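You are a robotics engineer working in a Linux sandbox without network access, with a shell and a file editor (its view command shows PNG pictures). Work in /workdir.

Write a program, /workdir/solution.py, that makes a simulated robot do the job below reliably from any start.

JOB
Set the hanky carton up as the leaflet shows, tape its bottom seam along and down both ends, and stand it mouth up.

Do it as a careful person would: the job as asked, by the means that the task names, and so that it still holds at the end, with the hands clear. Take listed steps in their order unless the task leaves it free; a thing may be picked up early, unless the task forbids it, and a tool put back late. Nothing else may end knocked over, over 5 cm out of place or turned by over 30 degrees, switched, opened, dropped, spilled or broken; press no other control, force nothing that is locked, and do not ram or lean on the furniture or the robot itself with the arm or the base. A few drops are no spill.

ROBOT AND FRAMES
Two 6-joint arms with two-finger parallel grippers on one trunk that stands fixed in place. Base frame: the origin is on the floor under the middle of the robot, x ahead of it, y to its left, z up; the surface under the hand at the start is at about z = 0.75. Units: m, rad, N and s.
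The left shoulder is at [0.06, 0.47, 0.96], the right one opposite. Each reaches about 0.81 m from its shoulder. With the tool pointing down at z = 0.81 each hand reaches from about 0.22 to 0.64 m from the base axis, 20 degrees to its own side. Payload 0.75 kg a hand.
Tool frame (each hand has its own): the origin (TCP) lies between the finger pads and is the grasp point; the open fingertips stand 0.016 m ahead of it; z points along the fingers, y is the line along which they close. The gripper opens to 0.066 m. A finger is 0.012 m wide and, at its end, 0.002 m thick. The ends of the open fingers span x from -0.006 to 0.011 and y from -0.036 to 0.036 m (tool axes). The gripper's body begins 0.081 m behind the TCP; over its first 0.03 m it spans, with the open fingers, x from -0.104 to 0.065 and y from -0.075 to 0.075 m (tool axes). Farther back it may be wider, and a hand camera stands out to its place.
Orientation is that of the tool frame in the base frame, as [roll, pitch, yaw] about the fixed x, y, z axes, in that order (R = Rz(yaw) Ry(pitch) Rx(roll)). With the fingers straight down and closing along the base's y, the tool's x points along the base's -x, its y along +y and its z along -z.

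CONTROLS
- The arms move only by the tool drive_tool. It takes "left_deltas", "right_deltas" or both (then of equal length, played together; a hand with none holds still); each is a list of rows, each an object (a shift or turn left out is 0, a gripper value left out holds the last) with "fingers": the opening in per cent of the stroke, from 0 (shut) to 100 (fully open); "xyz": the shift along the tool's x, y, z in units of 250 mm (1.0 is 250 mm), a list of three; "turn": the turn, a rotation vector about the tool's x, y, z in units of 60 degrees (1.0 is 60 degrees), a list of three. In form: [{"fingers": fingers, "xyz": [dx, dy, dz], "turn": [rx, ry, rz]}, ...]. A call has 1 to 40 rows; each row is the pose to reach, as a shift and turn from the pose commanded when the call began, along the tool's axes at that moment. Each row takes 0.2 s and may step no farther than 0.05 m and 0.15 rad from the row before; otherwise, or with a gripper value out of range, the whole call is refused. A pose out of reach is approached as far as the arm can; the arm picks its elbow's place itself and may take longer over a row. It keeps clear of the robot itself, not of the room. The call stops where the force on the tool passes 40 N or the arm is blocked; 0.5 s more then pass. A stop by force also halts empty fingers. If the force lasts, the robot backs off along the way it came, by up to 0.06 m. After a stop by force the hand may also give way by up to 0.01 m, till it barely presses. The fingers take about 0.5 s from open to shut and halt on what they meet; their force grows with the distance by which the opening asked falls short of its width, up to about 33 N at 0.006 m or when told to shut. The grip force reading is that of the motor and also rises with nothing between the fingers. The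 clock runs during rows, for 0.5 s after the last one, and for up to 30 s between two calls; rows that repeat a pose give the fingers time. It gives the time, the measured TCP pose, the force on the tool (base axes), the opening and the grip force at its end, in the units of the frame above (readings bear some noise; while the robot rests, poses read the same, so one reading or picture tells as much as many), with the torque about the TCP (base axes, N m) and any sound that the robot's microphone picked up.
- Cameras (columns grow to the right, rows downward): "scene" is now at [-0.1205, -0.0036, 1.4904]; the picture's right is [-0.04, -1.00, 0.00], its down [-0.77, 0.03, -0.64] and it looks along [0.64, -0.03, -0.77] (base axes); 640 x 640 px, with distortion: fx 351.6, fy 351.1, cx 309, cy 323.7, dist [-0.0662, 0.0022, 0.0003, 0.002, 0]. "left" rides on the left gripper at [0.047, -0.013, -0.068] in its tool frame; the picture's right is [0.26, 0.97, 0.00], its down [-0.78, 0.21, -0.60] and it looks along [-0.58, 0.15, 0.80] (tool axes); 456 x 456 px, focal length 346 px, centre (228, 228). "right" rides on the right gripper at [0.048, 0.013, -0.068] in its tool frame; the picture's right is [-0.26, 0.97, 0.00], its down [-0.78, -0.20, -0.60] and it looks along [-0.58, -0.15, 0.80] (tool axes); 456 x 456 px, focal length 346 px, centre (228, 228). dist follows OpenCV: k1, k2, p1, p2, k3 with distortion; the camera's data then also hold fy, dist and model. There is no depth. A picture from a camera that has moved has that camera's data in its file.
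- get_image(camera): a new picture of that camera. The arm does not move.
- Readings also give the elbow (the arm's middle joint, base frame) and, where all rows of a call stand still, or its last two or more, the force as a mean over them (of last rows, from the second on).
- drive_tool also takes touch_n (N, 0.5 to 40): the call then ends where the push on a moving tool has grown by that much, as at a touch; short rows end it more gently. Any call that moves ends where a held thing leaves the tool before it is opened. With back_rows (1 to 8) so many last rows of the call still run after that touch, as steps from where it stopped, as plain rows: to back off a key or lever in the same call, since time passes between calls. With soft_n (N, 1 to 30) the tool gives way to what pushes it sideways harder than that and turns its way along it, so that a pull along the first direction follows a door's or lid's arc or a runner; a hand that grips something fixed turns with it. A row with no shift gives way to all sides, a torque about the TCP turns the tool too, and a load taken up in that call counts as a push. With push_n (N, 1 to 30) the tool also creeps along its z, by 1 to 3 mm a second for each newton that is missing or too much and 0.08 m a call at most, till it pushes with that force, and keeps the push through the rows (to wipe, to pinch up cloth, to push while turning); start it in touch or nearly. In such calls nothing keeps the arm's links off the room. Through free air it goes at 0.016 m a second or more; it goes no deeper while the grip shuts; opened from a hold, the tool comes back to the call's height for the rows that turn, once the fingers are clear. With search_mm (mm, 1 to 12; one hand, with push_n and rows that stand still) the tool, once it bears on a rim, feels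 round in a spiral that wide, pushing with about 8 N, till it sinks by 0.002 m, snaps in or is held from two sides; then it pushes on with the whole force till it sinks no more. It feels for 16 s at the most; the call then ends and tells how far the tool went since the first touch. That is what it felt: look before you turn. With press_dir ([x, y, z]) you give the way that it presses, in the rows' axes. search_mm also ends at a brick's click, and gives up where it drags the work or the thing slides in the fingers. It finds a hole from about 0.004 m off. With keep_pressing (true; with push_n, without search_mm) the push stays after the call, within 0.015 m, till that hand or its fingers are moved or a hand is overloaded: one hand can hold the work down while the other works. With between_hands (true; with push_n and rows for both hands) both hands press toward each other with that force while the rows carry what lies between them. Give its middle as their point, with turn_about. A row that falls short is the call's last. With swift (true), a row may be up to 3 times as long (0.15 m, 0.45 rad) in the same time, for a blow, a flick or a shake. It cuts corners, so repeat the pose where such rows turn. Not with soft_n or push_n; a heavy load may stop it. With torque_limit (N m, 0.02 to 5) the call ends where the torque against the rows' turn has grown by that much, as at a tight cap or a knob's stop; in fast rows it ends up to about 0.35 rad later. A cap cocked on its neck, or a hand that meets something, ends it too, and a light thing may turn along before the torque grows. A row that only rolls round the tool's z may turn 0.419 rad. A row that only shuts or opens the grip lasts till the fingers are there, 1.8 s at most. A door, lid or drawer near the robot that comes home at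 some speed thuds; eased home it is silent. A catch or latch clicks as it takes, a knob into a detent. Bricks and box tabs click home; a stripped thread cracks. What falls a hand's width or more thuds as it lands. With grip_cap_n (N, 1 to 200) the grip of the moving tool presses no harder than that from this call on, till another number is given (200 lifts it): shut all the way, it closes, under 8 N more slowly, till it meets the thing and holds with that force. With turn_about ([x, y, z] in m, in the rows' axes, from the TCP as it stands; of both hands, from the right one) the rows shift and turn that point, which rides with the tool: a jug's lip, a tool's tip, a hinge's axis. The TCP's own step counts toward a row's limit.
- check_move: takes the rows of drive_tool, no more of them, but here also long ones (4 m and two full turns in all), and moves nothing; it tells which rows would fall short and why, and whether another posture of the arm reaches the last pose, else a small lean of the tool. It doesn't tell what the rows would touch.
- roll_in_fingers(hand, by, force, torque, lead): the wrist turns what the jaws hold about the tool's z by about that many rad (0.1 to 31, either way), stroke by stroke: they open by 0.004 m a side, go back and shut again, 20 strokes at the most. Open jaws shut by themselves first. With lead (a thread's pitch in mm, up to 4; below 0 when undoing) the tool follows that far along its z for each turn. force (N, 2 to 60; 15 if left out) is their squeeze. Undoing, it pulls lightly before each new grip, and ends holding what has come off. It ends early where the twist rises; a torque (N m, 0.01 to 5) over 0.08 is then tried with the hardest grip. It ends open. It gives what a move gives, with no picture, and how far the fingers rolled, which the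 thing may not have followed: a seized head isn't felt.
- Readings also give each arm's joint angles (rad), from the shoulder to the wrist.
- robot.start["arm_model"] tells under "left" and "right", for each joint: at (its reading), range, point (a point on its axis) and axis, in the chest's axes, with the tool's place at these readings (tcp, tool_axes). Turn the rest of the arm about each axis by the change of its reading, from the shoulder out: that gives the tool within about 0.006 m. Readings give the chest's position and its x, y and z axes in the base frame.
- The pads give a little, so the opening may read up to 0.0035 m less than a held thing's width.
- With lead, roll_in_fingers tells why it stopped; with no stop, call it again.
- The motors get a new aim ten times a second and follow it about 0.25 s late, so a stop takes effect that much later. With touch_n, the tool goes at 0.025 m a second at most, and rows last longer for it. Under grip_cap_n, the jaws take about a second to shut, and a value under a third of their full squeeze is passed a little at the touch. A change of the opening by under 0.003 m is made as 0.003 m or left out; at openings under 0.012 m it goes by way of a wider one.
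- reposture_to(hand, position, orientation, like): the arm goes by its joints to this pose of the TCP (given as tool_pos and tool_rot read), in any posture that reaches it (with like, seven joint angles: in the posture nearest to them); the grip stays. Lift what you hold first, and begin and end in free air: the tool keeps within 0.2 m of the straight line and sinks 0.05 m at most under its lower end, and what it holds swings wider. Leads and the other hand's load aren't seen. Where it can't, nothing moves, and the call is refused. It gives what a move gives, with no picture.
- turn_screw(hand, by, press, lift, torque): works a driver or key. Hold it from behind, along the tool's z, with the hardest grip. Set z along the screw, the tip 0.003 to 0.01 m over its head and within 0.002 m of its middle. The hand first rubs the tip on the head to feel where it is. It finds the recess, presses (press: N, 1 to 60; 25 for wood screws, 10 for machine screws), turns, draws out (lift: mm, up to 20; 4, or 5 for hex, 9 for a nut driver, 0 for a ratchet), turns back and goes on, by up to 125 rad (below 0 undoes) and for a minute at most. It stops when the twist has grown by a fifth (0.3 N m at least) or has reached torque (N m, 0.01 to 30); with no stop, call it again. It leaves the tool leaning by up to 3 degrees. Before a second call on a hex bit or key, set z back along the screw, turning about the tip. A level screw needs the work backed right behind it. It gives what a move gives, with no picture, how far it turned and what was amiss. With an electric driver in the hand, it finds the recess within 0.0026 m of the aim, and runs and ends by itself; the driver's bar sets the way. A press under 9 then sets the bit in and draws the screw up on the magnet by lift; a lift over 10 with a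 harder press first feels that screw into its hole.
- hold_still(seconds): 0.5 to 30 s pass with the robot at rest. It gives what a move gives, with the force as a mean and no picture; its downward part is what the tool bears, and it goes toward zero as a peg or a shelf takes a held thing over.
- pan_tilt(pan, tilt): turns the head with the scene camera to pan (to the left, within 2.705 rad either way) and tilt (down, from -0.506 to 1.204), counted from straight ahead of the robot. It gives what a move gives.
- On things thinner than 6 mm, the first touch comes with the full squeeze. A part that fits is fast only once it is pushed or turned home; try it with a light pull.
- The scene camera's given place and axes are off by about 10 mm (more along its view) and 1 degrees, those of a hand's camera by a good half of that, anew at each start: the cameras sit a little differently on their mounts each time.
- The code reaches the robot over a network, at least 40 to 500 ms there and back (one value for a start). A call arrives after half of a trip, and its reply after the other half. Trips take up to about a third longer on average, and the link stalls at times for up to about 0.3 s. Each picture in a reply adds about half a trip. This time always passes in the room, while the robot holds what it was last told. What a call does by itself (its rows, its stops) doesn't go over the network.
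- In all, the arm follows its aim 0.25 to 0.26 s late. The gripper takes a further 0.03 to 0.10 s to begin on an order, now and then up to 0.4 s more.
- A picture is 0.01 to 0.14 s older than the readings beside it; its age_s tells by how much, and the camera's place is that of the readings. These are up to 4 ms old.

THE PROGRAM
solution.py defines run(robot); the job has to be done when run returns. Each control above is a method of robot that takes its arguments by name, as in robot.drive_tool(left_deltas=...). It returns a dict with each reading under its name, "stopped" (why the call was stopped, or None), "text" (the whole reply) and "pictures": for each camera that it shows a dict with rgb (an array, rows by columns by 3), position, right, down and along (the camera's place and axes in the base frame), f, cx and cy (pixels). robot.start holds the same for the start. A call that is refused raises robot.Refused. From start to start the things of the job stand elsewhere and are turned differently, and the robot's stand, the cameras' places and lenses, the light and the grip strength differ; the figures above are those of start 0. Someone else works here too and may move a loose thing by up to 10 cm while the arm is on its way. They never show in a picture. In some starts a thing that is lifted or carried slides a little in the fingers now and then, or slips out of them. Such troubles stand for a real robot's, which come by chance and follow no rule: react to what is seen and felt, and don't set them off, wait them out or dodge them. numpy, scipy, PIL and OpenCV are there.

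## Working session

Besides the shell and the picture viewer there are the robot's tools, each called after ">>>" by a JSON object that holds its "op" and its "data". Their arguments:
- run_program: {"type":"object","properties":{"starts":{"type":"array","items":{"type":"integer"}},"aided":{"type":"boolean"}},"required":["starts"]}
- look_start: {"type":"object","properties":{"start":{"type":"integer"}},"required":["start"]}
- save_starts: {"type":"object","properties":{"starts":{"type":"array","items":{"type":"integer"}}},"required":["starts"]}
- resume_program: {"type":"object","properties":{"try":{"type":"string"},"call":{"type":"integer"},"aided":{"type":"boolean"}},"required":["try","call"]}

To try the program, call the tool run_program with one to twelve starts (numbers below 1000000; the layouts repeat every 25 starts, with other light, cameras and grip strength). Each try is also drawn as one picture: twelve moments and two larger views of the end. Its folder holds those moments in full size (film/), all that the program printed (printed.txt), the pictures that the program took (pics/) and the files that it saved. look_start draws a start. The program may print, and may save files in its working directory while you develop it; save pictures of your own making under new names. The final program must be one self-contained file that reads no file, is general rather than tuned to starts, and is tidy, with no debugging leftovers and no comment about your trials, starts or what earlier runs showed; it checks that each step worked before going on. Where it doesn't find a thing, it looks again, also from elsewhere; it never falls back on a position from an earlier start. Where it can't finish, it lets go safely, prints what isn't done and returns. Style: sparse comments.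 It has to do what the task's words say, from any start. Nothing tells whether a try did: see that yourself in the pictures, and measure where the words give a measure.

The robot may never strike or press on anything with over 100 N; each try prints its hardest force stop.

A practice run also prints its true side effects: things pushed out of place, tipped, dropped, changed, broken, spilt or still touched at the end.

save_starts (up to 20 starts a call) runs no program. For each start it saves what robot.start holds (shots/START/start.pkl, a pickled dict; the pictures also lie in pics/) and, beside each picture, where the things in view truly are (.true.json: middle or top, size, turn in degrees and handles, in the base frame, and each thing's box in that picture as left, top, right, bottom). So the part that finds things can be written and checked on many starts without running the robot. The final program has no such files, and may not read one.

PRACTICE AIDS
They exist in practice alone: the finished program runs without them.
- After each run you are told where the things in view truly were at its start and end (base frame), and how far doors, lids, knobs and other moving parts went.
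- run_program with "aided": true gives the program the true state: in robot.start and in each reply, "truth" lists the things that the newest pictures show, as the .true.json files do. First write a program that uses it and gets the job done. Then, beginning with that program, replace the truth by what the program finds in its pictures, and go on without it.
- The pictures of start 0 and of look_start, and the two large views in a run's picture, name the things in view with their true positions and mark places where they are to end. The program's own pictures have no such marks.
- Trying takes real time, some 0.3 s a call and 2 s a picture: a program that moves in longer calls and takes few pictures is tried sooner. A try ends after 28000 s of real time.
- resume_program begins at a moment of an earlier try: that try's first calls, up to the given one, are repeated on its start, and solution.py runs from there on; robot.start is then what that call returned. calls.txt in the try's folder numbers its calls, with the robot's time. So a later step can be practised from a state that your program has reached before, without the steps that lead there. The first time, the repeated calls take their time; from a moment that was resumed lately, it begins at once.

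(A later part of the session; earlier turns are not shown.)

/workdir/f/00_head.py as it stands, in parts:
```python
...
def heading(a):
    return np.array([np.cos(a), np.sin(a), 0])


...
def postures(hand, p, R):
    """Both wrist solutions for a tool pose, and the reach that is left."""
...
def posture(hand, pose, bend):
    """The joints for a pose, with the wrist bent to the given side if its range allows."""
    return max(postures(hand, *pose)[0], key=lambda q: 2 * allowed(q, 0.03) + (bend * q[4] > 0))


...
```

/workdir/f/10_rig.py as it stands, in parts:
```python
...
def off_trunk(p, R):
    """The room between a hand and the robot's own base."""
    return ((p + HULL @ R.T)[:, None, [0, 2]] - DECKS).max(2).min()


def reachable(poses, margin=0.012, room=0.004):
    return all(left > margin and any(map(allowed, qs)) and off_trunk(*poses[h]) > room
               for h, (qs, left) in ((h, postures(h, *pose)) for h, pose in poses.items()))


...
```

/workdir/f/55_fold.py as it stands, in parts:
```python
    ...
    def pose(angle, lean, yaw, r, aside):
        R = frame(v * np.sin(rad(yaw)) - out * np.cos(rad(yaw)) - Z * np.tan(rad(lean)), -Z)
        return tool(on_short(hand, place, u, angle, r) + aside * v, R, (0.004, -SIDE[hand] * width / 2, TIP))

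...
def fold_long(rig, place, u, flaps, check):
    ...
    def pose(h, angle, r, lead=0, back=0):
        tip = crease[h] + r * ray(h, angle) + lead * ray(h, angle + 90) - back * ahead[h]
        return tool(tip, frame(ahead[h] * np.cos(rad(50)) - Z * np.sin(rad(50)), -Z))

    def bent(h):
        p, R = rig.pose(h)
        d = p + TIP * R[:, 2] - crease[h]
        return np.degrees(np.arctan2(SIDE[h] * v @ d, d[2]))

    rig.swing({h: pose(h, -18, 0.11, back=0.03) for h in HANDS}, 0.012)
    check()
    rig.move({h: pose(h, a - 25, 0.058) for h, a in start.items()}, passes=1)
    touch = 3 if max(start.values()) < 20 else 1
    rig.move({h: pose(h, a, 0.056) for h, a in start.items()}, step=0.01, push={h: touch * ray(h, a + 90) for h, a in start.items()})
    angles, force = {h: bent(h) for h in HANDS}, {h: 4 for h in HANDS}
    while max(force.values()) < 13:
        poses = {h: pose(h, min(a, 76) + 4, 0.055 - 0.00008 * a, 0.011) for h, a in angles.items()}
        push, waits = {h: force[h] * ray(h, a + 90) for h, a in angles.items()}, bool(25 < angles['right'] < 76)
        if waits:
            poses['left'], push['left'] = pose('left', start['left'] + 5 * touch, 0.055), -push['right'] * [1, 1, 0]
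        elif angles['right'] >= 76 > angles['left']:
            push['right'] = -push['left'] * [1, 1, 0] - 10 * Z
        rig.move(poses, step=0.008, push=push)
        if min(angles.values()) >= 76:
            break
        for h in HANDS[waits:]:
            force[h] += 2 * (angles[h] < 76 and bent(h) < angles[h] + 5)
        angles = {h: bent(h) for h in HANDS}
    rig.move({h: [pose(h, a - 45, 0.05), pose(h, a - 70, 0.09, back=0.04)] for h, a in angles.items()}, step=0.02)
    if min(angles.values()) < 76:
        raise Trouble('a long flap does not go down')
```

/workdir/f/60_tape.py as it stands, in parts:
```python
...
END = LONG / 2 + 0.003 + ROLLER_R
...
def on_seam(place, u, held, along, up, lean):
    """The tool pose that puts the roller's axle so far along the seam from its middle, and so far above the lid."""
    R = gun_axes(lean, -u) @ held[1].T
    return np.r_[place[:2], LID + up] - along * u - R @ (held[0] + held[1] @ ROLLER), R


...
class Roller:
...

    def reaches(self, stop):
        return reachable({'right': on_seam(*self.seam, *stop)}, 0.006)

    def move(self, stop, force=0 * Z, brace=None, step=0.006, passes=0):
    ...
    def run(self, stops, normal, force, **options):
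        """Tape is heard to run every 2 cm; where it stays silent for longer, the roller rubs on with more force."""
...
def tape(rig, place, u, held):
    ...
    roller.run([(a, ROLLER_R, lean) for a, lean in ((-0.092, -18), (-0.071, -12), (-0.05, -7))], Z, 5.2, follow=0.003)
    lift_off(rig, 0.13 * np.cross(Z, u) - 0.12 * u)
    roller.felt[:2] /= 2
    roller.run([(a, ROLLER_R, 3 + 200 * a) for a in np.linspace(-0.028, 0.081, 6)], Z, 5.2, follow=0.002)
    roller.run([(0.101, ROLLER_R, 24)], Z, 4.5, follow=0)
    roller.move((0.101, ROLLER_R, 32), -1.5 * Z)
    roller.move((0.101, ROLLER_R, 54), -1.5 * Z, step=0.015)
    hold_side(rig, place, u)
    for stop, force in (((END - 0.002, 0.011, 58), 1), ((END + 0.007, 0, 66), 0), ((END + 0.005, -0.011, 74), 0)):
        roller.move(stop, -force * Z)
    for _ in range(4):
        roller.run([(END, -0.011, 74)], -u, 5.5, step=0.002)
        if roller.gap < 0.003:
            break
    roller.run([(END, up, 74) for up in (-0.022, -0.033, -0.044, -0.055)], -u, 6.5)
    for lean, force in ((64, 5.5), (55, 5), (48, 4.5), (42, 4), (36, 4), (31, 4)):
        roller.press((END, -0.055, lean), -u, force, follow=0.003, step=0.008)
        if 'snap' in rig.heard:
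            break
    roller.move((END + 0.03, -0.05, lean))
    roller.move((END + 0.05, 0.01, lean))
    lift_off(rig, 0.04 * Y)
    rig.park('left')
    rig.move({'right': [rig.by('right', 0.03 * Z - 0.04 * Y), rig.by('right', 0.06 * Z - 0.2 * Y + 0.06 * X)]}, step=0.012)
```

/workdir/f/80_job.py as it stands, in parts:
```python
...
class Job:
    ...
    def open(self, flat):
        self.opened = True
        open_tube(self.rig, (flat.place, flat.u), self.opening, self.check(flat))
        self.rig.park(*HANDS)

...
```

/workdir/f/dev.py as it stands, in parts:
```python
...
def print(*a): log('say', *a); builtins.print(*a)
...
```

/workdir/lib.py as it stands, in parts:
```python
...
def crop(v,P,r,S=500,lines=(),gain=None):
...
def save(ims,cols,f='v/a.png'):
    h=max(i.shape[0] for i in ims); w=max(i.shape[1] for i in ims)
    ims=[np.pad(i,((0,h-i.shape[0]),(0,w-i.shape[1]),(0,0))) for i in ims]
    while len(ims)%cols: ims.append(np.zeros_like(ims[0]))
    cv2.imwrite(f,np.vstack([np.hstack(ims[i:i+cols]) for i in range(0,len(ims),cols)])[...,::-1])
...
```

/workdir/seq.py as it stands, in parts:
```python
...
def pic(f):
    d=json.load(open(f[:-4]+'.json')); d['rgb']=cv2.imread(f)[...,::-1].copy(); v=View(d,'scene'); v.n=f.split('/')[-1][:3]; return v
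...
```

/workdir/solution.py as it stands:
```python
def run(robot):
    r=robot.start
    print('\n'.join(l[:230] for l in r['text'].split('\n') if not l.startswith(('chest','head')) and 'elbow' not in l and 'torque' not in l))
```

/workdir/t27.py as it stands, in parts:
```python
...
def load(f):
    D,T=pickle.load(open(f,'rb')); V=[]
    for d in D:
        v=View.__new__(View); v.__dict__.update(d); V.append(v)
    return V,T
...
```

View /workdir/v/a.png

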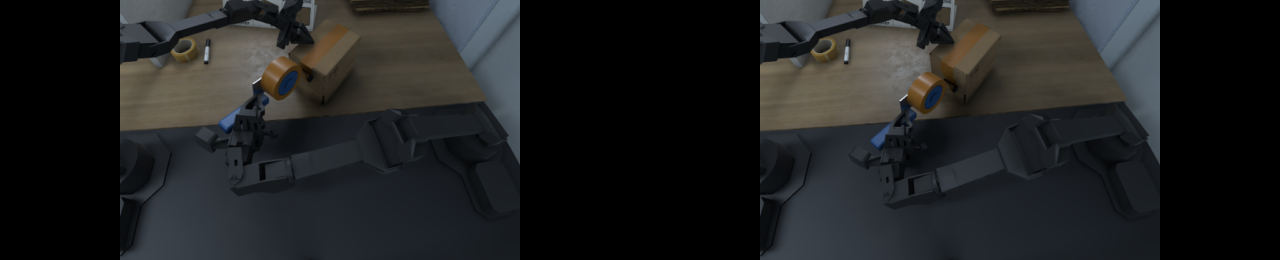

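```bash
cd /workdir && cat f/[0-8]*.py > sol_mod.py && cat > t31.py <<'E'
from sol_mod import *
np.set_printoptions(precision=2,suppress=True,linewidth=200)
def show(stop,place,u):
    p,R=on_seam(place,u,HELD,*stop); qs,left=postures('right',p,R); q=posture('right',(p,R),1)
    return f'{q} {left*1000:.0f} deck {off_trunk(p,R)*1000:.0f}'
for edge in (0.22,0.32):
  for r,off in ((0.502,89),(0.49,89),(0.502,86),(0.502,92)):
    b=np.arccos((max(0.395,edge+0.1)-0.06)/r); place=np.r_[0.06,-0.47,TABLE]+r*heading(b); u=heading(b-rad(off))
    print(edge,r,off,place)
    for stop in ((-END-0.006,-0.052,-60),(END+0.005,-0.011,74),(END,-0.055,74),(END,-0.055,70),(END,-0.055,66),(END+0.05,0.01,36)): print('   ',stop[2],show(stop,place,u))
E
python3 t31.py
```

```text
0.22 0.502 89 [ 0.4  -0.1   0.75]
    -60 [-0.01  0.78  1.27  1.45  1.25 -0.89] 85 deck 335
    74 [ 1.71  0.67  1.33 -1.53  1.32  0.65] 95 deck 108
    74 [ 1.7   0.73  1.38 -1.57  1.31  0.77] 103 deck 64
    70 [ 1.69  0.68  1.41 -1.54  1.28  0.8 ] 108 deck 78
    66 [ 1.67  0.63  1.44 -1.51  1.24  0.83] 113 deck 93
    36 [ 1.59  0.32  1.36 -1.15  1.06  0.76] 100 deck 251
0.22 0.49 89 [ 0.4  -0.11  0.75]
    -60 [-0.05  0.75  1.32  1.45  1.26 -0.92] 93 deck 328
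    74 [ 1.7   0.64  1.38 -1.53  1.33  0.68] 102 deck 108
    74 [ 1.7   0.71  1.43 -1.56  1.32  0.79] 111 deck 64
    70 [ 1.68  0.66  1.45 -1.54  1.29  0.82] 116 deck 78
    66 [ 1.67  0.61  1.48 -1.51  1.25  0.85] 121 deck 93
    36 [ 1.59  0.29  1.41 -1.16  1.07  0.79] 107 deck 251
0.22 0.502 86 [ 0.4  -0.1   0.75]
    -60 [ 0.01  0.85  1.14  1.41  1.29 -0.83] 66 deck 349
    74 [ 1.72  0.61  1.45 -1.56  1.29  0.71] 115 deck 108
    74 [ 1.72  0.67  1.49 -1.6   1.28  0.83] 123 deck 64
    70 [ 1.7   0.62  1.52 -1.57  1.24  0.85] 128 deck 78
    66 [ 1.69  0.57  1.54 -1.55  1.21  0.88] 132 deck 93
    36 [ 1.6   0.26  1.45 -1.17  1.01  0.78] 116 deck 251
0.22 0.502 92 [ 0.4  -0.1   0.75]
    -60 [-0.03  0.72  1.39  1.48  1.21 -0.95] 105 deck 317
    74 [ 1.69  0.74  1.2  -1.51  1.35  0.59] 75 deck 108
    74 [ 1.68  0.79  1.26 -1.53  1.34  0.71] 83 deck 64
    70 [ 1.67  0.74  1.29 -1.51  1.31  0.74] 88 deck 78
    66 [ 1.66  0.69  1.32 -1.48  1.28  0.77] 94 deck 93
    36 [ 1.58  0.39  1.26 -1.14  1.11  0.75] 84 deck 251
0.32 0.502 89 [ 0.42 -0.12  0.75]
    -60 [-0.08  0.78  1.27  1.45  1.25 -0.89] 85 deck 336
    74 [ 1.64  0.67  1.33 -1.53  1.32  0.65] 95 deck 108
    74 [ 1.63  0.73  1.38 -1.57  1.31  0.77] 103 deck 64
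    70 [ 1.62  0.68  1.41 -1.54  1.28  0.8 ] 108 deck 78
    66 [ 1.61  0.63  1.44 -1.51  1.24  0.83] 113 deck 93
    36 [ 1.52  0.32  1.36 -1.15  1.06  0.76] 100 deck 251
0.32 0.49 89 [ 0.42 -0.14  0.75]
    -60 [-0.13  0.75  1.32  1.45  1.26 -0.92] 93 deck 326
    74 [ 1.63  0.64  1.38 -1.53  1.33  0.68] 102 deck 108
    74 [ 1.62  0.71  1.43 -1.56  1.32  0.79] 111 deck 64
    70 [ 1.61  0.66  1.45 -1.54  1.29  0.82] 116 deck 78
    66 [ 1.6   0.61  1.48 -1.51  1.25  0.85] 121 deck 93
    36 [ 1.51  0.29  1.41 -1.16  1.07  0.79] 107 deck 251
0.32 0.502 86 [ 0.42 -0.12  0.75]
    -60 [-0.06  0.85  1.14  1.41  1.29 -0.83] 66 deck 355
    74 [ 1.65  0.61  1.45 -1.56  1.29  0.71] 115 deck 108
    74 [ 1.65  0.67  1.49 -1.6   1.28  0.83] 123 deck 64
    70 [ 1.64  0.62  1.52 -1.57  1.24  0.85] 128 deck 78
    66 [ 1.62  0.57  1.54 -1.55  1.21  0.88] 132 deck 93
    36 [ 1.53  0.26  1.45 -1.17  1.01  0.78] 116 deck 251
0.32 0.502 92 [ 0.42 -0.12  0.75]
    -60 [-0.1   0.72  1.39  1.48  1.21 -0.95] 105 deck 316
    74 [ 1.62  0.74  1.2  -1.51  1.35  0.59] 75 deck 108
    74 [ 1.61  0.79  1.26 -1.53  1.34  0.71] 83 deck 64
    70 [ 1.6   0.74  1.29 -1.51  1.31  0.74] 88 deck 78
    66 [ 1.59  0.69  1.32 -1.48  1.28  0.77] 94 deck 93
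    36 [ 1.51  0.39  1.26 -1.14  1.11  0.75] 84 deck 251
```

```bash
cd /workdir && cat > t30.py <<'E'
import glob,pickle,numpy as np
np.set_printoptions(precision=3,suppress=True,linewidth=200)
out=[]
for d in sorted(glob.glob('runs/*')):
    try: R=pickle.load(open(d+'/rec.pkl','rb'))
    except Exception: continue
    for r in R:
        for h in ('left','right'):
            q=r[1].get(h+'_joint angles')
            if q is not None and q[1]>1.06: out.append((q[1],d[5:],r[0],h,np.array(q),np.array(r[1][h+'_force']),np.array(r[1][h+'_tool_pos'])))
out.sort(key=lambda o:-o[0]); seen=set()
print(len(out))
for o in out:
    if (o[1],o[3]) not in seen and len(seen)<16: seen.add((o[1],o[3])); print(*o[1:])
E
python3 t30.py
```

```text
Traceback (most recent call last):
  File "/workdir/t30.py", line 9, in <module>
    q=r[1].get(h+'_joint angles')
      ^^^^^^^^
AttributeError: 'numpy.ndarray' object has no attribute 'get'
```

```bash
cd /workdir && sed -i "s/    for r in R:/    for r in [r for r in R if isinstance(r[1],dict)]:/" t30.py && python3 t30.py
```

```text
73
089_start117 29 right [ 0.871  1.258  0.     0.251 -0.077  1.663 -0.065] [ 0.6  1.6 -2.1] [ 0.456 -0.023  0.815]
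055_start10 206 right [ 0.286  1.21   0.     0.208  0.653  2.171 -1.449] [-0.5  1.2 -1.3] [ 0.518 -0.231  0.909]
080_start111 336 right [0.403 1.194 0.    0.243 0.    2.143 0.173] [-2.2 -1.3 -2.6] [ 0.532 -0.268  0.875]
057_start10 184 right [ 0.283  1.185  0.     0.227  0.654  2.157 -1.454] [-2.3  0.2 -0.7] [ 0.52  -0.23   0.917]
039_start6 171 right [ 0.281  1.171  0.     0.276  0.71   2.107 -1.297] [-2.5 -2.1  0.6] [ 0.521 -0.22   0.917]
058_start10 249 right [ 0.286  1.141  0.     0.288  0.637  2.115 -1.478] [-4.7  1.2 -0.4] [ 0.522 -0.228  0.923]
080_start118 67 left [ 0.808  1.138  0.     0.654  0.089  1.229 -0.747] [-6.4 10.7  0.5] [0.472 0.014 0.768]
065_start22 51 left [ 0.525  1.131  0.     0.611  0.096  1.401 -1.829] [-2.1  1.3 -1.7] [0.563 0.156 0.784]
091_start117 98 left [ 0.85   1.112  0.     0.799 -0.01   0.531 -0.052] [-8.9 10.5 18. ] [ 0.527 -0.06   0.787]
059_start17 82 right [ 0.518  1.094  0.     0.749  0.005  1.332 -1.731] [-4.9 -2.5 15.9] [ 0.56  -0.184  0.764]
059_start17 49 left [ 0.48   1.093  0.     0.726  0.229  1.351 -2.033] [-6.   4.1  2.2] [0.555 0.163 0.777]
099_start124 516 right [ 0.127  1.093  0.     0.738 -0.319  1.267 -1.798] [-5.2 -0.7  1.9] [ 0.658 -0.453  0.778]
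093_start124 271 right [ 0.244  1.091  0.     0.838  0.188  0.585 -1.274] [-6.  -1.2  0.9] [ 0.727 -0.283  0.781]
077_start114 251 left [ 0.63   1.079  0.     0.204  0.628  1.723 -1.203] [ 0.6  0.2 -2. ] [0.474 0.025 0.973]
054_start10 186 left [ 0.571  1.077  0.     0.382  0.991  1.775 -1.11 ] [-3.9  2.3  0.7] [0.445 0.029 0.973]
080_start115 74 left [ 0.688  1.075  0.     0.775  0.052  1.328 -1.836] [-2.3  3.2 -0.1] [0.496 0.098 0.768]
```

```bash
cd /workdir && rm -rf f_old8 && cp -r f f_old8 && python3 - <<'E'
p='f/60_tape.py'; s=open(p).read()
s=s.replace("""    def reaches(self, stop):
        return reachable({'right': on_seam(*self.seam, *stop)}, 0.006)
""","""    def reaches(self, stop, margin=0.006):
        return reachable({'right': on_seam(*self.seam, *stop)}, margin)
""")
old=s[s.index("    for stop, force in (((END - 0.002, 0.011, 58), 1)"):s.index("    for lean, force in ((64, 5.5)")]
new="""    steep = next((lean for lean in (74, 70, 66) if roller.reaches((END, -0.055, lean), 0.026)), 62)
    for stop, force in (((END - 0.002, 0.011, 58), 1), ((END + 0.007, 0, steep / 2 + 29), 0), ((END + 0.005, -0.011, steep), 0)):
        roller.move(stop, -force * Z)
    for _ in range(4):
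        roller.run([(END, -0.011, steep)], -u, 5.5, step=0.002)
        if roller.gap < 0.003:
            break
    roller.run([(END, up, steep) for up in (-0.022, -0.033, -0.044, -0.055)], -u, 6.5)
"""
s=s.replace(old,new).replace("for lean, force in ((64, 5.5), (55, 5)","for lean, force in ((steep / 2 + 27, 5.5), (55, 5)")
open(p,'w').write(s)
p='f/55_fold.py'; s=open(p).read()
s=s.replace("    while max(force.values()) < 13:\n","    for _ in range(30):\n")
s=s.replace("""        angles = {h: bent(h) for h in HANDS}
    rig.move({h: [pose(h, a - 45""","""        angles = {h: bent(h) for h in HANDS}
        if max(force.values()) > 12:
            break
    rig.move({h: [pose(h, a - 45""")
open(p,'w').write(s)
E
diff -r f f_old8; cat f/[0-8]*.py > solution.py; python3 -m py_compile solution.py; python3 -m pyflakes solution.py 2>&1 | head
```

```text
diff -r f/55_fold.py f_old8/55_fold.py
145c145
<     for _ in range(30):
---
>     while max(force.values()) < 13:
158,159d157
<         if max(force.values()) > 12:
<             break
diff -r f/60_tape.py f_old8/60_tape.py
188,189c188,189
<     def reaches(self, stop, margin=0.006):
<         return reachable({'right': on_seam(*self.seam, *stop)}, margin)
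---
>     def reaches(self, stop):
>         return reachable({'right': on_seam(*self.seam, *stop)}, 0.006)
248,249c248
<     steep = next((lean for lean in (74, 70, 66) if roller.reaches((END, -0.055, lean), 0.026)), 62)
<     for stop, force in (((END - 0.002, 0.011, 58), 1), ((END + 0.007, 0, steep / 2 + 29), 0), ((END + 0.005, -0.011, steep), 0)):
---
>     for stop, force in (((END - 0.002, 0.011, 58), 1), ((END + 0.007, 0, 66), 0), ((END + 0.005, -0.011, 74), 0)):
252c251
<         roller.run([(END, -0.011, steep)], -u, 5.5, step=0.002)
---
>         roller.run([(END, -0.011, 74)], -u, 5.5, step=0.002)
255,256c254,255
<     roller.run([(END, up, steep) for up in (-0.022, -0.033, -0.044, -0.055)], -u, 6.5)
<     for lean, force in ((steep / 2 + 27, 5.5), (55, 5), (48, 4.5), (42, 4), (36, 4), (31, 4)):
---
>     roller.run([(END, up, 74) for up in (-0.022, -0.033, -0.044, -0.055)], -u, 6.5)
>     for lean, force in ((64, 5.5), (55, 5), (48, 4.5), (42, 4), (36, 4), (31, 4)):
python3.13: No module named pyflakes
```

>>> {"op": "run_program", "data": {"starts": [1010,1011,1012,1013]}}

```text
start 1010: the program ran to its end; ended at 567 s after 301 calls; force stops 0; side effects: none; picture: runs/108_start1010/film.png
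truly, at the start (base frame, m): hanky carton middle [0.376, -0.07, 0.751], turned -81.0 degrees; blue tape gun middle [0.413, -0.455, 0.779], turned -8.0 degrees; hanky carton left wall middle [0.37, -0.036, 0.757], turned to 2.0 degrees (shut 90.0, open 0.0); hanky carton left bottom flap middle [0.284, -0.049, 0.757], turned to 0.0 degrees (shut 90.0, open 0.0); hanky carton back wall middle [0.398, -0.208, 0.76], turned to 178.0 degrees (shut 90.0, open 0.0); hanky carton left top flap middle [0.456, -0.022, 0.757], turned to 0.0 degrees (shut 90.0, open 0.0); hanky carton back top flap middle [0.487, -0.194, 0.76], turned to 0.0 degrees (shut 90.0, open 0.0); hanky carton back bottom flap middle [0.309, -0.223, 0.76], turned to 0.0 degrees (shut 90.0, open 0.0); hanky carton front bottom flap middle [0.287, -0.085, 0.751], turned to 0.0 degrees (shut 90.0, open 0.0); hanky carton front top flap middle [0.465, -0.056, 0.751], turned to 0.0 degrees (shut 90.0, open 0.0); marker pen middle [0.555, 0.275, 0.759], turned 7.0 degrees; flat cup carton first short base flap middle [0.764, -0.471, 0.786], turned to 0.1 degrees (shut 90.0, open 0.0); carton leaflet middle [0.714, -0.073, 0.883], turned -81.0 degrees; used tissue carton first short base flap middle [0.792, -0.457, 0.818], turned to -8.8 degrees (shut 90.0, open 0.0); flat biscuit carton first short base flap middle [0.78, -0.47, 0.792], turned to 0.1 degrees (shut 90.0, open 0.0); flat tea carton first short base flap middle [0.768, -0.473, 0.774], turned to 0.1 degrees (shut 90.0, open 0.0)
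truly, at the end (base frame, m): hanky carton middle [0.489, 0.013, 0.806], turned -108.0 degrees; hanky carton left top flap middle [0.453, 0.134, 0.893], turned to -0.0 degrees (shut 90.0, open 0.0); blue tape gun middle [0.415, -0.452, 0.779], turned -9.0 degrees; hanky carton right top flap middle [0.388, -0.069, 0.893], turned to -0.0 degrees (shut 90.0, open 0.0); new tape roll middle [0.555, 0.365, 0.774], turned -90.0 degrees; hanky carton back top flap middle [0.352, 0.053, 0.897], turned to 0.4 degrees (shut 90.0, open 0.0); hanky carton left wall middle [0.453, 0.134, 0.806], turned to 88.3 degrees (shut 90.0, open 0.0); marker pen middle [0.555, 0.275, 0.759], turned 7.0 degrees; hanky carton front top flap middle [0.489, 0.013, 0.897], turned to 1.2 degrees (shut 90.0, open 0.0); hanky carton right wall middle [0.388, -0.069, 0.806], turned to 88.3 degrees (shut 90.0, open 0.0)
truly, parts that move: hanky carton left wall turns from 90 (shut) to 0 (open) degrees: 2 at the start, 2 to 135 on the way, 88.3 at the end; hanky carton left bottom flap turns from 90 (shut) to 0 (open) degrees: 0 at the start, 0 to 158.1 on the way, 90 at the end; hanky carton back wall turns from 90 (shut) to 0 (open) degrees: 178 at the start, 45 to 178 on the way, 91.7 at the end; hanky carton left top flap turns from 90 (shut) to 0 (open) degrees: 0 at the start, 0 to 0 on the way, -0 at the end; hanky carton back top flap turns from 90 (shut) to 0 (open) degrees: 0 at the start, -6.9 to 2 on the way, 0.4 at the end; hanky carton back bottom flap turns from 90 (shut) to 0 (open) degrees: 0 at the start, -3.6 to 90.5 on the way, 90.3 at the end; hanky carton front bottom flap turns from 90 (shut) to 0 (open) degrees: 0 at the start, -1.7 to 90.6 on the way, 90.3 at the end; hanky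 carton front top flap turns from 90 (shut) to 0 (open) degrees: 0 at the start, -0.3 to 12.7 on the way, 1.2 at the end
The carton is set up, taped and stands mouth up.

start 1011: the program ran to its end; ended at 1046 s after 398 calls; force stops 0; side effects: none; picture: runs/108_start1011/film.png
truly, at the start (base frame, m): hanky carton middle [0.451, 0.015, 0.751], turned -79.0 degrees; hanky carton back bottom flap middle [0.388, -0.139, 0.76], turned to 0.0 degrees (shut 90.0, open 0.0); hanky carton left bottom flap middle [0.359, 0.034, 0.757], turned to 0.0 degrees (shut 90.0, open 0.0); hanky carton left wall middle [0.445, 0.049, 0.757], turned to 2.0 degrees (shut 90.0, open 0.0); hanky carton front bottom flap middle [0.363, -0.002, 0.751], turned to 0.0 degrees (shut 90.0, open 0.0); hanky carton back wall middle [0.477, -0.123, 0.76], turned to 178.0 degrees (shut 90.0, open 0.0); blue tape gun middle [0.413, -0.292, 0.779], turned -13.0 degrees; hanky carton left top flap middle [0.531, 0.065, 0.757], turned to 0.0 degrees (shut 90.0, open 0.0); hanky carton front top flap middle [0.54, 0.031, 0.751], turned to 0.0 degrees (shut 90.0, open 0.0); hanky carton back top flap middle [0.566, -0.106, 0.76], turned to 0.0 degrees (shut 90.0, open 0.0); marker pen middle [0.555, 0.325, 0.759], turned 7.0 degrees; new tape roll middle [0.555, 0.415, 0.774], turned -90.0 degrees
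truly, at the end (base frame, m): hanky carton middle [0.482, 0.014, 0.806], turned -107.0 degrees; hanky carton left top flap middle [0.445, 0.135, 0.893], turned to 0.0 degrees (shut 90.0, open 0.0); blue tape gun middle [0.414, -0.293, 0.779], turned -13.0 degrees; hanky carton right top flap middle [0.381, -0.068, 0.893], turned to 0.9 degrees (shut 90.0, open 0.0); new tape roll middle [0.555, 0.415, 0.774], turned -90.0 degrees; hanky carton left wall middle [0.445, 0.135, 0.806], turned to 88.1 degrees (shut 90.0, open 0.0); hanky carton back top flap middle [0.344, 0.053, 0.897], turned to 0.8 degrees (shut 90.0, open 0.0); marker pen middle [0.555, 0.325, 0.759], turned 7.0 degrees; hanky carton front top flap middle [0.481, 0.014, 0.897], turned to 1.4 degrees (shut 90.0, open 0.0); hanky carton right wall middle [0.381, -0.068, 0.806], turned to 88.1 degrees (shut 90.0, open 0.0); hanky carton back wall middle [0.344, 0.053, 0.806], turned to 91.9 degrees (shut 90.0, open 0.0); hanky carton left bottom flap middle [0.435, 0.101, 0.755], turned to 90.0 degrees (shut 90.0, open 0.0)
truly, parts that move: hanky carton back bottom flap turns from 90 (shut) to 0 (open) degrees: 0 at the start, -4.6 to 90.4 on the way, 90.3 at the end; hanky carton left bottom flap turns from 90 (shut) to 0 (open) degrees: 0 at the start, 0 to 158.4 on the way, 90 at the end; hanky carton left wall turns from 90 (shut) to 0 (open) degrees: 2 at the start, 2 to 135 on the way, 88.1 at the end; hanky carton front bottom flap turns from 90 (shut) to 0 (open) degrees: 0 at the start, -1.3 to 90.5 on the way, 90.3 at the end; hanky carton back wall turns from 90 (shut) to 0 (open) degrees: 178 at the start, 45 to 178 on the way, 91.9 at the end; hanky carton left top flap turns from 90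 (shut) to 0 (open) degrees: 0 at the start, 0 to 0 on the way, 0 at the end; hanky carton front top flap turns from 90 (shut) to 0 (open) degrees: 0 at the start, 0 to 9.7 on the way, 1.4 at the end; hanky carton back top flap turns from 90 (shut) to 0 (open) degrees: 0 at the start, -3.8 to 2.5 on the way, 0.8 at the end
Looking again, since stopped in row 1 (right hand): the held thing left the tool; the commanded pose is now the measured one.
Looking again, since stopped in row 1 (right hand): the held thing left the tool; the commanded pose is now the measured one.
The carton is set up, taped and stands mouth up.

start 1012: the program ran to its end; ended at 822 s after 395 calls; force stops 1, the hardest at 40 N; side effects: none; picture: runs/108_start1012/film.png
truly, at the start (base frame, m): hanky carton middle [0.439, 0.008, 0.751], turned -86.0 degrees; hanky carton back bottom flap middle [0.359, -0.138, 0.76], turned to 0.0 degrees (shut 90.0, open 0.0); hanky carton back wall middle [0.449, -0.132, 0.76], turned to 178.0 degrees (shut 90.0, open 0.0); hanky carton front bottom flap middle [0.349, 0.001, 0.751], turned to 0.0 degrees (shut 90.0, open 0.0); hanky carton left bottom flap middle [0.349, 0.036, 0.757], turned to 0.0 degrees (shut 90.0, open 0.0); hanky carton left wall middle [0.436, 0.043, 0.757], turned to 2.0 degrees (shut 90.0, open 0.0); hanky carton back top flap middle [0.539, -0.125, 0.76], turned to 0.0 degrees (shut 90.0, open 0.0); hanky carton front top flap middle [0.529, 0.015, 0.751], turned to 0.0 degrees (shut 90.0, open 0.0); hanky carton left top flap middle [0.523, 0.049, 0.757], turned to 0.0 degrees (shut 90.0, open 0.0); blue tape gun middle [0.489, -0.335, 0.779], turned 0.0 degrees; marker pen middle [0.605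, 0.375, 0.759], turned 7.0 degrees; new tape roll middle [0.605, 0.465, 0.774], turned -90.0 degrees
truly, at the end (base frame, m): hanky carton middle [0.485, 0.005, 0.806], turned -108.0 degrees; hanky carton left top flap middle [0.451, 0.129, 0.893], turned to 0.8 degrees (shut 90.0, open 0.0); blue tape gun middle [0.489, -0.338, 0.779], turned 1.0 degrees; hanky carton right top flap middle [0.384, -0.073, 0.893], turned to 1.1 degrees (shut 90.0, open 0.0); hanky carton back top flap middle [0.35, 0.051, 0.897], turned to 0.1 degrees (shut 90.0, open 0.0); hanky carton left wall middle [0.451, 0.129, 0.806], turned to 90.2 degrees (shut 90.0, open 0.0); marker pen middle [0.605, 0.375, 0.759], turned 7.0 degrees; new tape roll middle [0.605, 0.465, 0.774], turned -90.0 degrees; hanky carton front top flap middle [0.483, 0.006, 0.897], turned to 4.0 degrees (shut 90.0, open 0.0); hanky carton right wall middle [0.384, -0.073, 0.806], turned to 90.2 degrees (shut 90.0, open 0.0)
truly, parts that move: hanky carton back bottom flap turns from 90 (shut) to 0 (open) degrees: 0 at the start, -4.1 to 90.7 on the way, 90.3 at the end; hanky carton back wall turns from 90 (shut) to 0 (open) degrees: 178 at the start, 45 to 178 on the way, 89.8 at the end; hanky carton front bottom flap turns from 90 (shut) to 0 (open) degrees: 0 at the start, 0 to 91.1 on the way, 90.3 at the end; hanky carton left bottom flap turns from 90 (shut) to 0 (open) degrees: 0 at the start, -0.3 to 157.6 on the way, 90 at the end; hanky carton left wall turns from 90 (shut) to 0 (open) degrees: 2 at the start, 2 to 135.1 on the way, 90.2 at the end; hanky carton back top flap turns from 90 (shut) to 0 (open) degrees: 0 at the start, -5.9 to 1.6 on the way, 0.1 at the end; hanky carton front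 top flap turns from 90 (shut) to 0 (open) degrees: 0 at the start, 0 to 16.3 on the way, 4 at the end; hanky carton left top flap turns from 90 (shut) to 0 (open) degrees: 0 at the start, 0 to 1.1 on the way, 0.8 at the end
Looking again, since stopped in row 1 (right hand): the force on the tool passed its limit at 40 N (the readings are from after the stop); the commanded pose is now the measured one.
Looking again, since the carton has moved.
Looking again, since stopped in row 3 (right hand): the held thing left the tool; the commanded pose is now the measured one.
The carton is set up, taped and stands mouth up.

start 1013: the program ran to its end; ended at 644 s after 303 calls; force stops 0; side effects: none; picture: runs/108_start1013/film.png
truly, at the start (base frame, m): hanky carton middle [0.427, -0.086, 0.751], turned -65.0 degrees; hanky carton left wall middle [0.412, -0.055, 0.757], turned to 2.0 degrees (shut 90.0, open 0.0); hanky carton left bottom flap middle [0.334, -0.092, 0.757], turned to 0.0 degrees (shut 90.0, open 0.0); hanky carton left top flap middle [0.491, -0.018, 0.757], turned to 0.0 degrees (shut 90.0, open 0.0); hanky carton back bottom flap middle [0.405, -0.252, 0.76], turned to 0.0 degrees (shut 90.0, open 0.0); hanky carton front bottom flap middle [0.345, -0.125, 0.751], turned to 0.0 degrees (shut 90.0, open 0.0); hanky carton front top flap middle [0.509, -0.048, 0.751], turned to 0.0 degrees (shut 90.0, open 0.0); hanky carton back wall middle [0.487, -0.213, 0.76], turned to 178.0 degrees (shut 90.0, open 0.0); marker pen middle [0.605, 0.225, 0.759], turned 7.0 degrees; hanky carton back top flap middle [0.568, -0.175, 0.76], turned to 0.0 degrees (shut 90.0, open 0.0); new tape roll middle [0.605, 0.315, 0.774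], turned -90.0 degrees
truly, at the end (base frame, m): hanky carton middle [0.487, 0.01, 0.806], turned -107.0 degrees; hanky carton left top flap middle [0.449, 0.131, 0.893], turned to 0.0 degrees (shut 90.0, open 0.0); hanky carton right top flap middle [0.386, -0.072, 0.893], turned to 0.9 degrees (shut 90.0, open 0.0); hanky carton left wall middle [0.449, 0.131, 0.806], turned to 88.4 degrees (shut 90.0, open 0.0); hanky carton back top flap middle [0.349, 0.049, 0.897], turned to 0.4 degrees (shut 90.0, open 0.0); new tape roll middle [0.605, 0.315, 0.774], turned -90.0 degrees; blue tape gun middle [0.529, -0.518, 0.779], turned -15.0 degrees; hanky carton front top flap middle [0.486, 0.01, 0.897], turned to 1.3 degrees (shut 90.0, open 0.0); marker pen middle [0.605, 0.225, 0.759], turned 7.0 degrees; hanky carton right wall middle [0.386, -0.072, 0.806], turned to 88.4 degrees (shut 90.0, open 0.0)
truly, parts that move: hanky carton left wall turns from 90 (shut) to 0 (open) degrees: 2 at the start, 2 to 135 on the way, 88.4 at the end; hanky carton left bottom flap turns from 90 (shut) to 0 (open) degrees: 0 at the start, 0 to 157.8 on the way, 89.9 at the end; hanky carton left top flap turns from 90 (shut) to 0 (open) degrees: 0 at the start, 0 to 0 on the way, 0 at the end; hanky carton back bottom flap turns from 90 (shut) to 0 (open) degrees: 0 at the start, -3.7 to 90.4 on the way, 90.3 at the end; hanky carton front bottom flap turns from 90 (shut) to 0 (open) degrees: 0 at the start, -1.3 to 90.4 on the way, 90.3 at the end; hanky carton front top flap turns from 90 (shut) to 0 (open) degrees: 0 at the start, 0 to 9.1 on the way, 1.3 at the end; hanky carton back wall turns from 90 (shut) to 0 (open) degrees: 178 at the start, 45 to 178 on the way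, 91.6 at the end; hanky carton back top flap turns from 90 (shut) to 0 (open) degrees: 0 at the start, -4.9 to 2.3 on the way, 0.4 at the end
The carton is set up, taped and stands mouth up.
```

```bash
cd /workdir; cat seq.py; for s in 1010 1011 1012 1013; do ls runs/108_start$s/pics | grep png | tail -16 | tr '\n' ' '; echo; done; grep -n -B3 -A3 reposture runs/108_start1012/calls.txt | awk '{printf "%s %s %s; ",$1,$2,substr($4,1,4)}' | head -c 2500
```

```text
import sys,glob,re,cv2,json,numpy as np
from lib import View,crop,save
def pic(f):
    d=json.load(open(f[:-4]+'.json')); d['rgb']=cv2.imread(f)[...,::-1].copy(); v=View(d,'scene'); v.n=f.split('/')[-1][:3]; return v
if __name__=='__main__':
    run=sys.argv[1]; a,b=int(sys.argv[2]),int(sys.argv[3]); r=int(sys.argv[4]) if len(sys.argv)>4 else 120
    F=[f for f in sorted(glob.glob(f'runs/{run}/pics/*scene.png')) if a<=int(f.split('/')[-1][:3])<=b]
    N=[int(f.split('/')[-1][:3]) for f in F]
    F=[f for f,n in zip(F,N) if n+1 not in N]
    print([f.split('/')[-1][:3] for f in F])
    save([crop(pic(f),[0.42,-0.04,0.85],r,260) for f in F[:18]],6)
233_scene.png 294_scene.png 295_scene.png 296_scene.png 297_scene.png 298_scene.png 300_scene.png 301_scene.png 302_scene.png 303_right.png 324_scene.png 325_scene.png 326_scene.png 327_scene.png 328_scene.png 329_scene.png 
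384_scene.png 396_scene.png 397_scene.png 398_scene.png 399_scene.png 400_scene.png 401_scene.png 402_scene.png 403_scene.png 404_scene.png 406_scene.png 407_scene.png 408_scene.png 420_scene.png 421_scene.png 422_scene.png 
370_right.png 392_scene.png 393_scene.png 394_scene.png 395_scene.png 396_scene.png 397_scene.png 398_scene.png 399_scene.png 400_scene.png 402_scene.png 403_scene.png 404_scene.png 416_scene.png 417_scene.png 418_scene.png 
235_scene.png 295_scene.png 296_scene.png 297_scene.png 298_scene.png 299_scene.png 301_scene.png 302_scene.png 303_scene.png 304_right.png 326_scene.png 327_scene.png 328_scene.png 329_scene.png 330_scene.png 331_scene.png 
85-85 207.7 driv; 86-86 209.5 driv; 87-87 212.7 driv; 88:88 213.5 repo; 89:89 214.3 repo; 90-90 214.3 get_; 91-91 214.4 get_; 92-92 214.5 get_; --  ; 211-211 467.1 driv; 212-212 468.8 driv; 213-213 472.0 driv; 214:214 472.8 repo; 215:215 473.6 repo; 216-216 473.7 get_; 217-217 473.8 get_; 218-218 473.9 get_; --  ; 333-333 694.0 driv; 334-334 695.8 driv; 335-335 701.6 driv; 336:336 702.4 repo; 337:337 703.2 repo; 338-338 703.3 get_; 339-339 703.4 get_; 340-340 703.5 get_; 
```

View /workdir/runs/108_start1012/film.png

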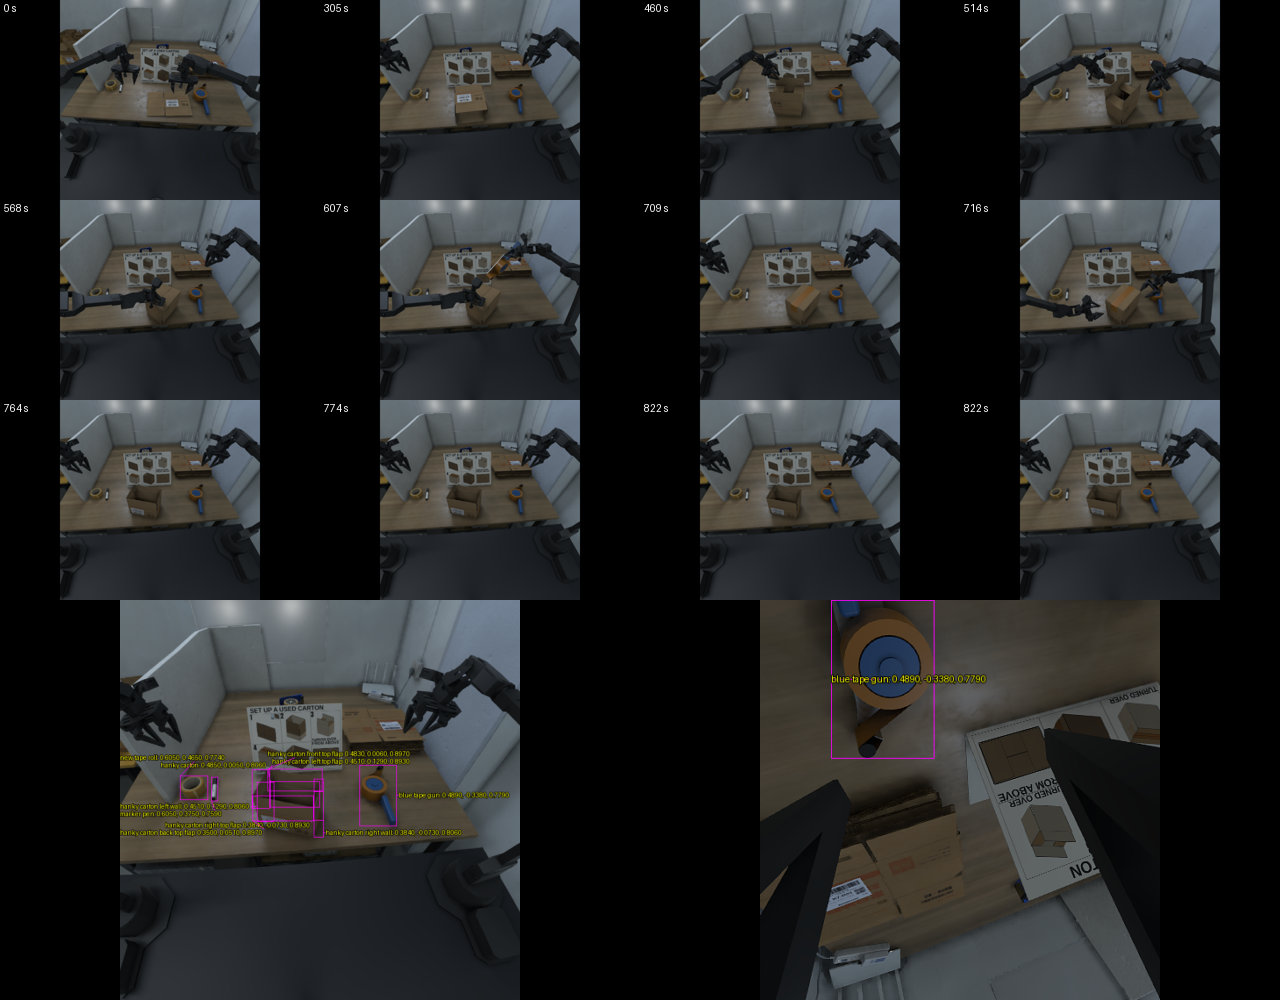

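```bash
cd /workdir && cat > ver.py <<'E'
import sys,glob,cv2,numpy as np
from seq import pic
from lib import crop,save
tiles=[]
for run in sys.argv[1:]:
    F=sorted(glob.glob(f'runs/{run}/pics/*.png')); n=lambda f:int(f.split('/')[-1][:3])
    R=[f for f in F if 'right' in f and n(f)>100]
    R=[f for f in R if not any(abs(n(g)-n(f))==1 for g in R)]
    S=[f for f in F if 'scene' in f]
    r=R[-1]; s=[f for f in S if n(f)<n(r)-3][-1]
    a=crop(pic(s),[0.39,-0.1,0.89],62,300); b=cv2.resize(pic(r).rgb,(300,300),interpolation=cv2.INTER_AREA); c=crop(pic(S[-1]),[0.42,0.0,0.83],75,300)
    for t in (a,b,c):
        t=np.clip(t*(200/np.percentile(t,98)),0,255).astype(np.uint8); cv2.putText(t,run[-4:],(4,16),0,0.5,(255,255,0)); tiles.append(t)
save(tiles,6)
E
python3 ver.py 108_start1010 108_start1011 108_start1012 108_start1013; sed -n 60,92p runs/108_start1012/calls.txt | awk '{printf "%s %s %s; ",$1,$2,substr($4,1,4)}'; cat f/50_open.py
```

```text
60 142.9 get_; 61 160.0 get_; 62 160.1 get_; 63 160.2 get_; 64 172.5 driv; 65 172.6 get_; 66 172.7 get_; 67 172.8 get_; 68 189.0 driv; 69 189.9 driv; 70 191.6 driv; 71 193.0 driv; 72 194.1 driv; 73 195.1 driv; 74 196.1 driv; 75 197.1 driv; 76 197.8 driv; 77 198.6 driv; 78 200.0 driv; 79 201.4 driv; 80 202.7 driv; 81 203.9 driv; 82 204.7 driv; 83 205.6 driv; 84 206.9 driv; 85 207.7 driv; 86 209.5 driv; 87 212.7 driv; 88 213.5 repo; 89 214.3 repo; 90 214.3 get_; 91 214.4 get_; 92 214.5 get_; 

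# ---------------------------------------------------------------- the flat carton

SPAN = LONG + SHORT
FINGER_EDGE = (-0.0045, 0, 0.012)


def fence(point, outward, tilt):
    """Both open fingertips side by side against an edge that faces outward."""
    return tool(point, frame(-Z - outward * np.tan(rad(tilt)), outward), FINGER_EDGE)


def at_edges(centre, axis, span, heights, tilts=(14, 14)):
    return {h: fence(centre + SIDE[h] * axis * span / 2 + Z * z, SIDE[h] * axis, t) for h, z, t in zip(HANDS, heights, tilts)}


def squeeze(rig, poses, force, **options):
    """Moves both hands while they press toward each other; gives the distance between them."""
    line = unit(np.subtract(*[p + R @ FINGER_EDGE for p, R in poses.values()]))
    rig.move(poses, push={h: SIDE[h] * force * line for h in HANDS}, **options)
    return norm(np.subtract(*[p + R @ FINGER_EDGE for p, R in map(rig.pose, HANDS)]))


def uprights(centre, axis):
    """For each hand the most upright tilt at which it reaches its fold, or None."""
    def fits(h, tilt):
        return all(reachable({h: at_edges(centre, axis, SPAN + gap, (z, z), (tilt, tilt))[h]}, 0.008, 0.014)
                   for gap, z in ((0.05, 0.003), (0, 0), (0.04, 0.07)))

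    return [next((t for t in (4, 9, 14, -2, -8) if fits(h, t)), None) for h in HANDS]


def catch_edges(rig, centre, axis, check):
    """Feels for the table, then closes in just above it; gives the heights and tilts."""
    tilts = uprights(centre, axis)

    def poses(gap, heights):
        return at_edges(centre, axis, SPAN + 2 * gap, heights, tilts)

    above = poses(0.02, (0.07, 0.07))
    rig.swing(above, OPEN, {h: [above[h][0] + 0.05 * Z - 0.04 * SIDE[h] * Y] for h in HANDS})
    check()
    rig.move(poses(0.022, (0.02, 0.02)), passes=1)
    rig.move(poses(0.022, (0.003, 0.003)), step=0.004, push={h: -3 * Z for h in HANDS})
    floor = np.array([(p + R @ FINGER_EDGE)[2] - TABLE for p, R in map(rig.pose, HANDS)])
    if floor.max() > 0.011:
        raise Trouble('a finger came down on the carton')
    floor = np.maximum(floor, floor.max() - 0.003)
    for gap, up in ((0.026, 0.014), (0.018, 0.006), (0.011, 0.003), (0.005, 0.0015)):
        rig.move(poses(gap, floor + up), step=0.005)
    squeeze(rig, poses(-0.001, floor + 0.001), 1, step=0.004)
    if squeeze(rig, poses(-0.001, floor + 0.001), 4) < SPAN - 0.014:
        raise Trouble("the fingers missed the carton's edges")
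    return floor, tilts


def askew(axis):
    return wrap(azimuth(axis) + np.pi / 2)


def can_open(centre, u, front):
    """Both hands have to reach the folds, with their fingertips behind the table's front edge."""
    nearest = centre[0] - (SPAN / 2 + 0.026) * abs(u[0]) - OPEN / 2
    return abs(askew(u)) < rad(30) and nearest > front and None not in uprights(centre, u)


def finger_on(hand, tip):
    """Fingers that lean the more the farther they reach, which keeps the wrist bent."""
    ahead = (tip - SHOULDER[hand]) * [1, 1, 0]
    return tool(tip, frame(np.interp(norm(ahead), (0.4, 0.6, 0.74), (0.05, 0.45, 1)) * unit(ahead) - Z, -X))


def drag_flat(rig, centre, u, goal, front, check):
    """Fingertips pressed on the flat carton slide it to the goal; if both hands reach it, they turn it crosswise there."""
    def poses(place, angle, height):
        return {h: finger_on(h, np.r_[(place + rot(Z * angle) @ spot)[:2], FLAT_TOP + height]) for h, spot in spots.items()}

    turn, inset = np.clip(-askew(u), -rad(95), rad(95)), max(front + 0.105 - centre[0], 0) * X
    spots = {h: inset + SIDE[h] * 0.11 * heading(-np.pi / 2 - turn / 2) for h in HANDS}
    if not reachable(poses(centre, 0, 0), 0.03):
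        hand = HANDS[int(centre[1] < 0)]
        turn, spots = 0, {hand: inset + 0.05 * heading(azimuth(SHOULDER[hand] - centre))}
    rig.swing(poses(centre, 0, 0.06), 0.02, {h: [p + 0.06 * Z] for h, (p, _) in poses(centre, 0, 0.06).items()})
    check()
    rig.move(poses(centre, 0, 0.015), passes=1)
    for place, angles in ((centre, [0]), (goal, np.linspace(0, turn, int(abs(turn) / 0.25) + 2))):
        stops = [poses(place, angle, 0.002) for angle in angles]
        rig.move({h: [stop[h] for stop in stops] for h in spots}, step=0.01, push={h: -4 * Z for h in spots})
    rig.move(poses(goal, turn, 0.004))
    rig.move(poses(goal, turn, 0.06))


def open_tube(rig, old, new, check):
    """Squeezes the two folds together until the tube is bent past square, so that it springs back to square."""
    centre, u = new

    def tube(angle, slope, tilts):
        across = np.sqrt(LONG ** 2 + SHORT ** 2 + 2 * LONG * SHORT * np.cos(rad(angle)))
        rise = np.arcsin(SHORT * np.sin(rad(angle)) / across) - rad(slope)
        left = 0.015 + LONG * np.sin(rad(slope))
        return at_edges(centre, u, across * np.cos(rise), (left, left + across * np.sin(rise)), tilts)

    squeeze(rig, at_edges(*old, SPAN, *catch_edges(rig, *old, check)), 8)
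    squeeze(rig, at_edges(*old, SPAN, (0.025, 0.028), (10, 10)), 9, step=0.006)
    for stand in [old] + stands(old, new, int(1 + abs(wrap(azimuth(u) - azimuth(old[1]))) / 0.2 + norm(centre - old[0]) / 0.1)):
        across = squeeze(rig, at_edges(*stand, SPAN, (0.07, 0.08), (14, 12)), 10, step=0.015)
    for tilts, force in (((18, 12), 13), ((22, 12), 16), ((27, 12), 17), ((30, 12), 19), ((30, 16), 21), ((30, 19), 21), ((30, 22), 21)):
        if across > SPAN - 0.008:
            across = squeeze(rig, at_edges(*new, SPAN, (0.075, 0.08), tilts), force)
    for step in ((45, 17, (28, 16)), (60, 21, (28, 19)), (75, 26, (30, 21)), (95, 33, (36, 21)), (115, 39, (43, 21)), (134, 42, (50, 21))):
        squeeze(rig, tube(*step), 13, step=0.008)
    for angle, slope, tilts, force in ((122, 32, (50, 28), 7), (110, 20, (50, 36), 4), (98, 8, (48, 42), 2)):
        squeeze(rig, tube(angle, slope, tilts), force, step=0.01)
    rig.move({h: rig.by(h, SIDE[h] * 0.05 * u + 0.02 * Z) for h in HANDS}, step=0.015)
```

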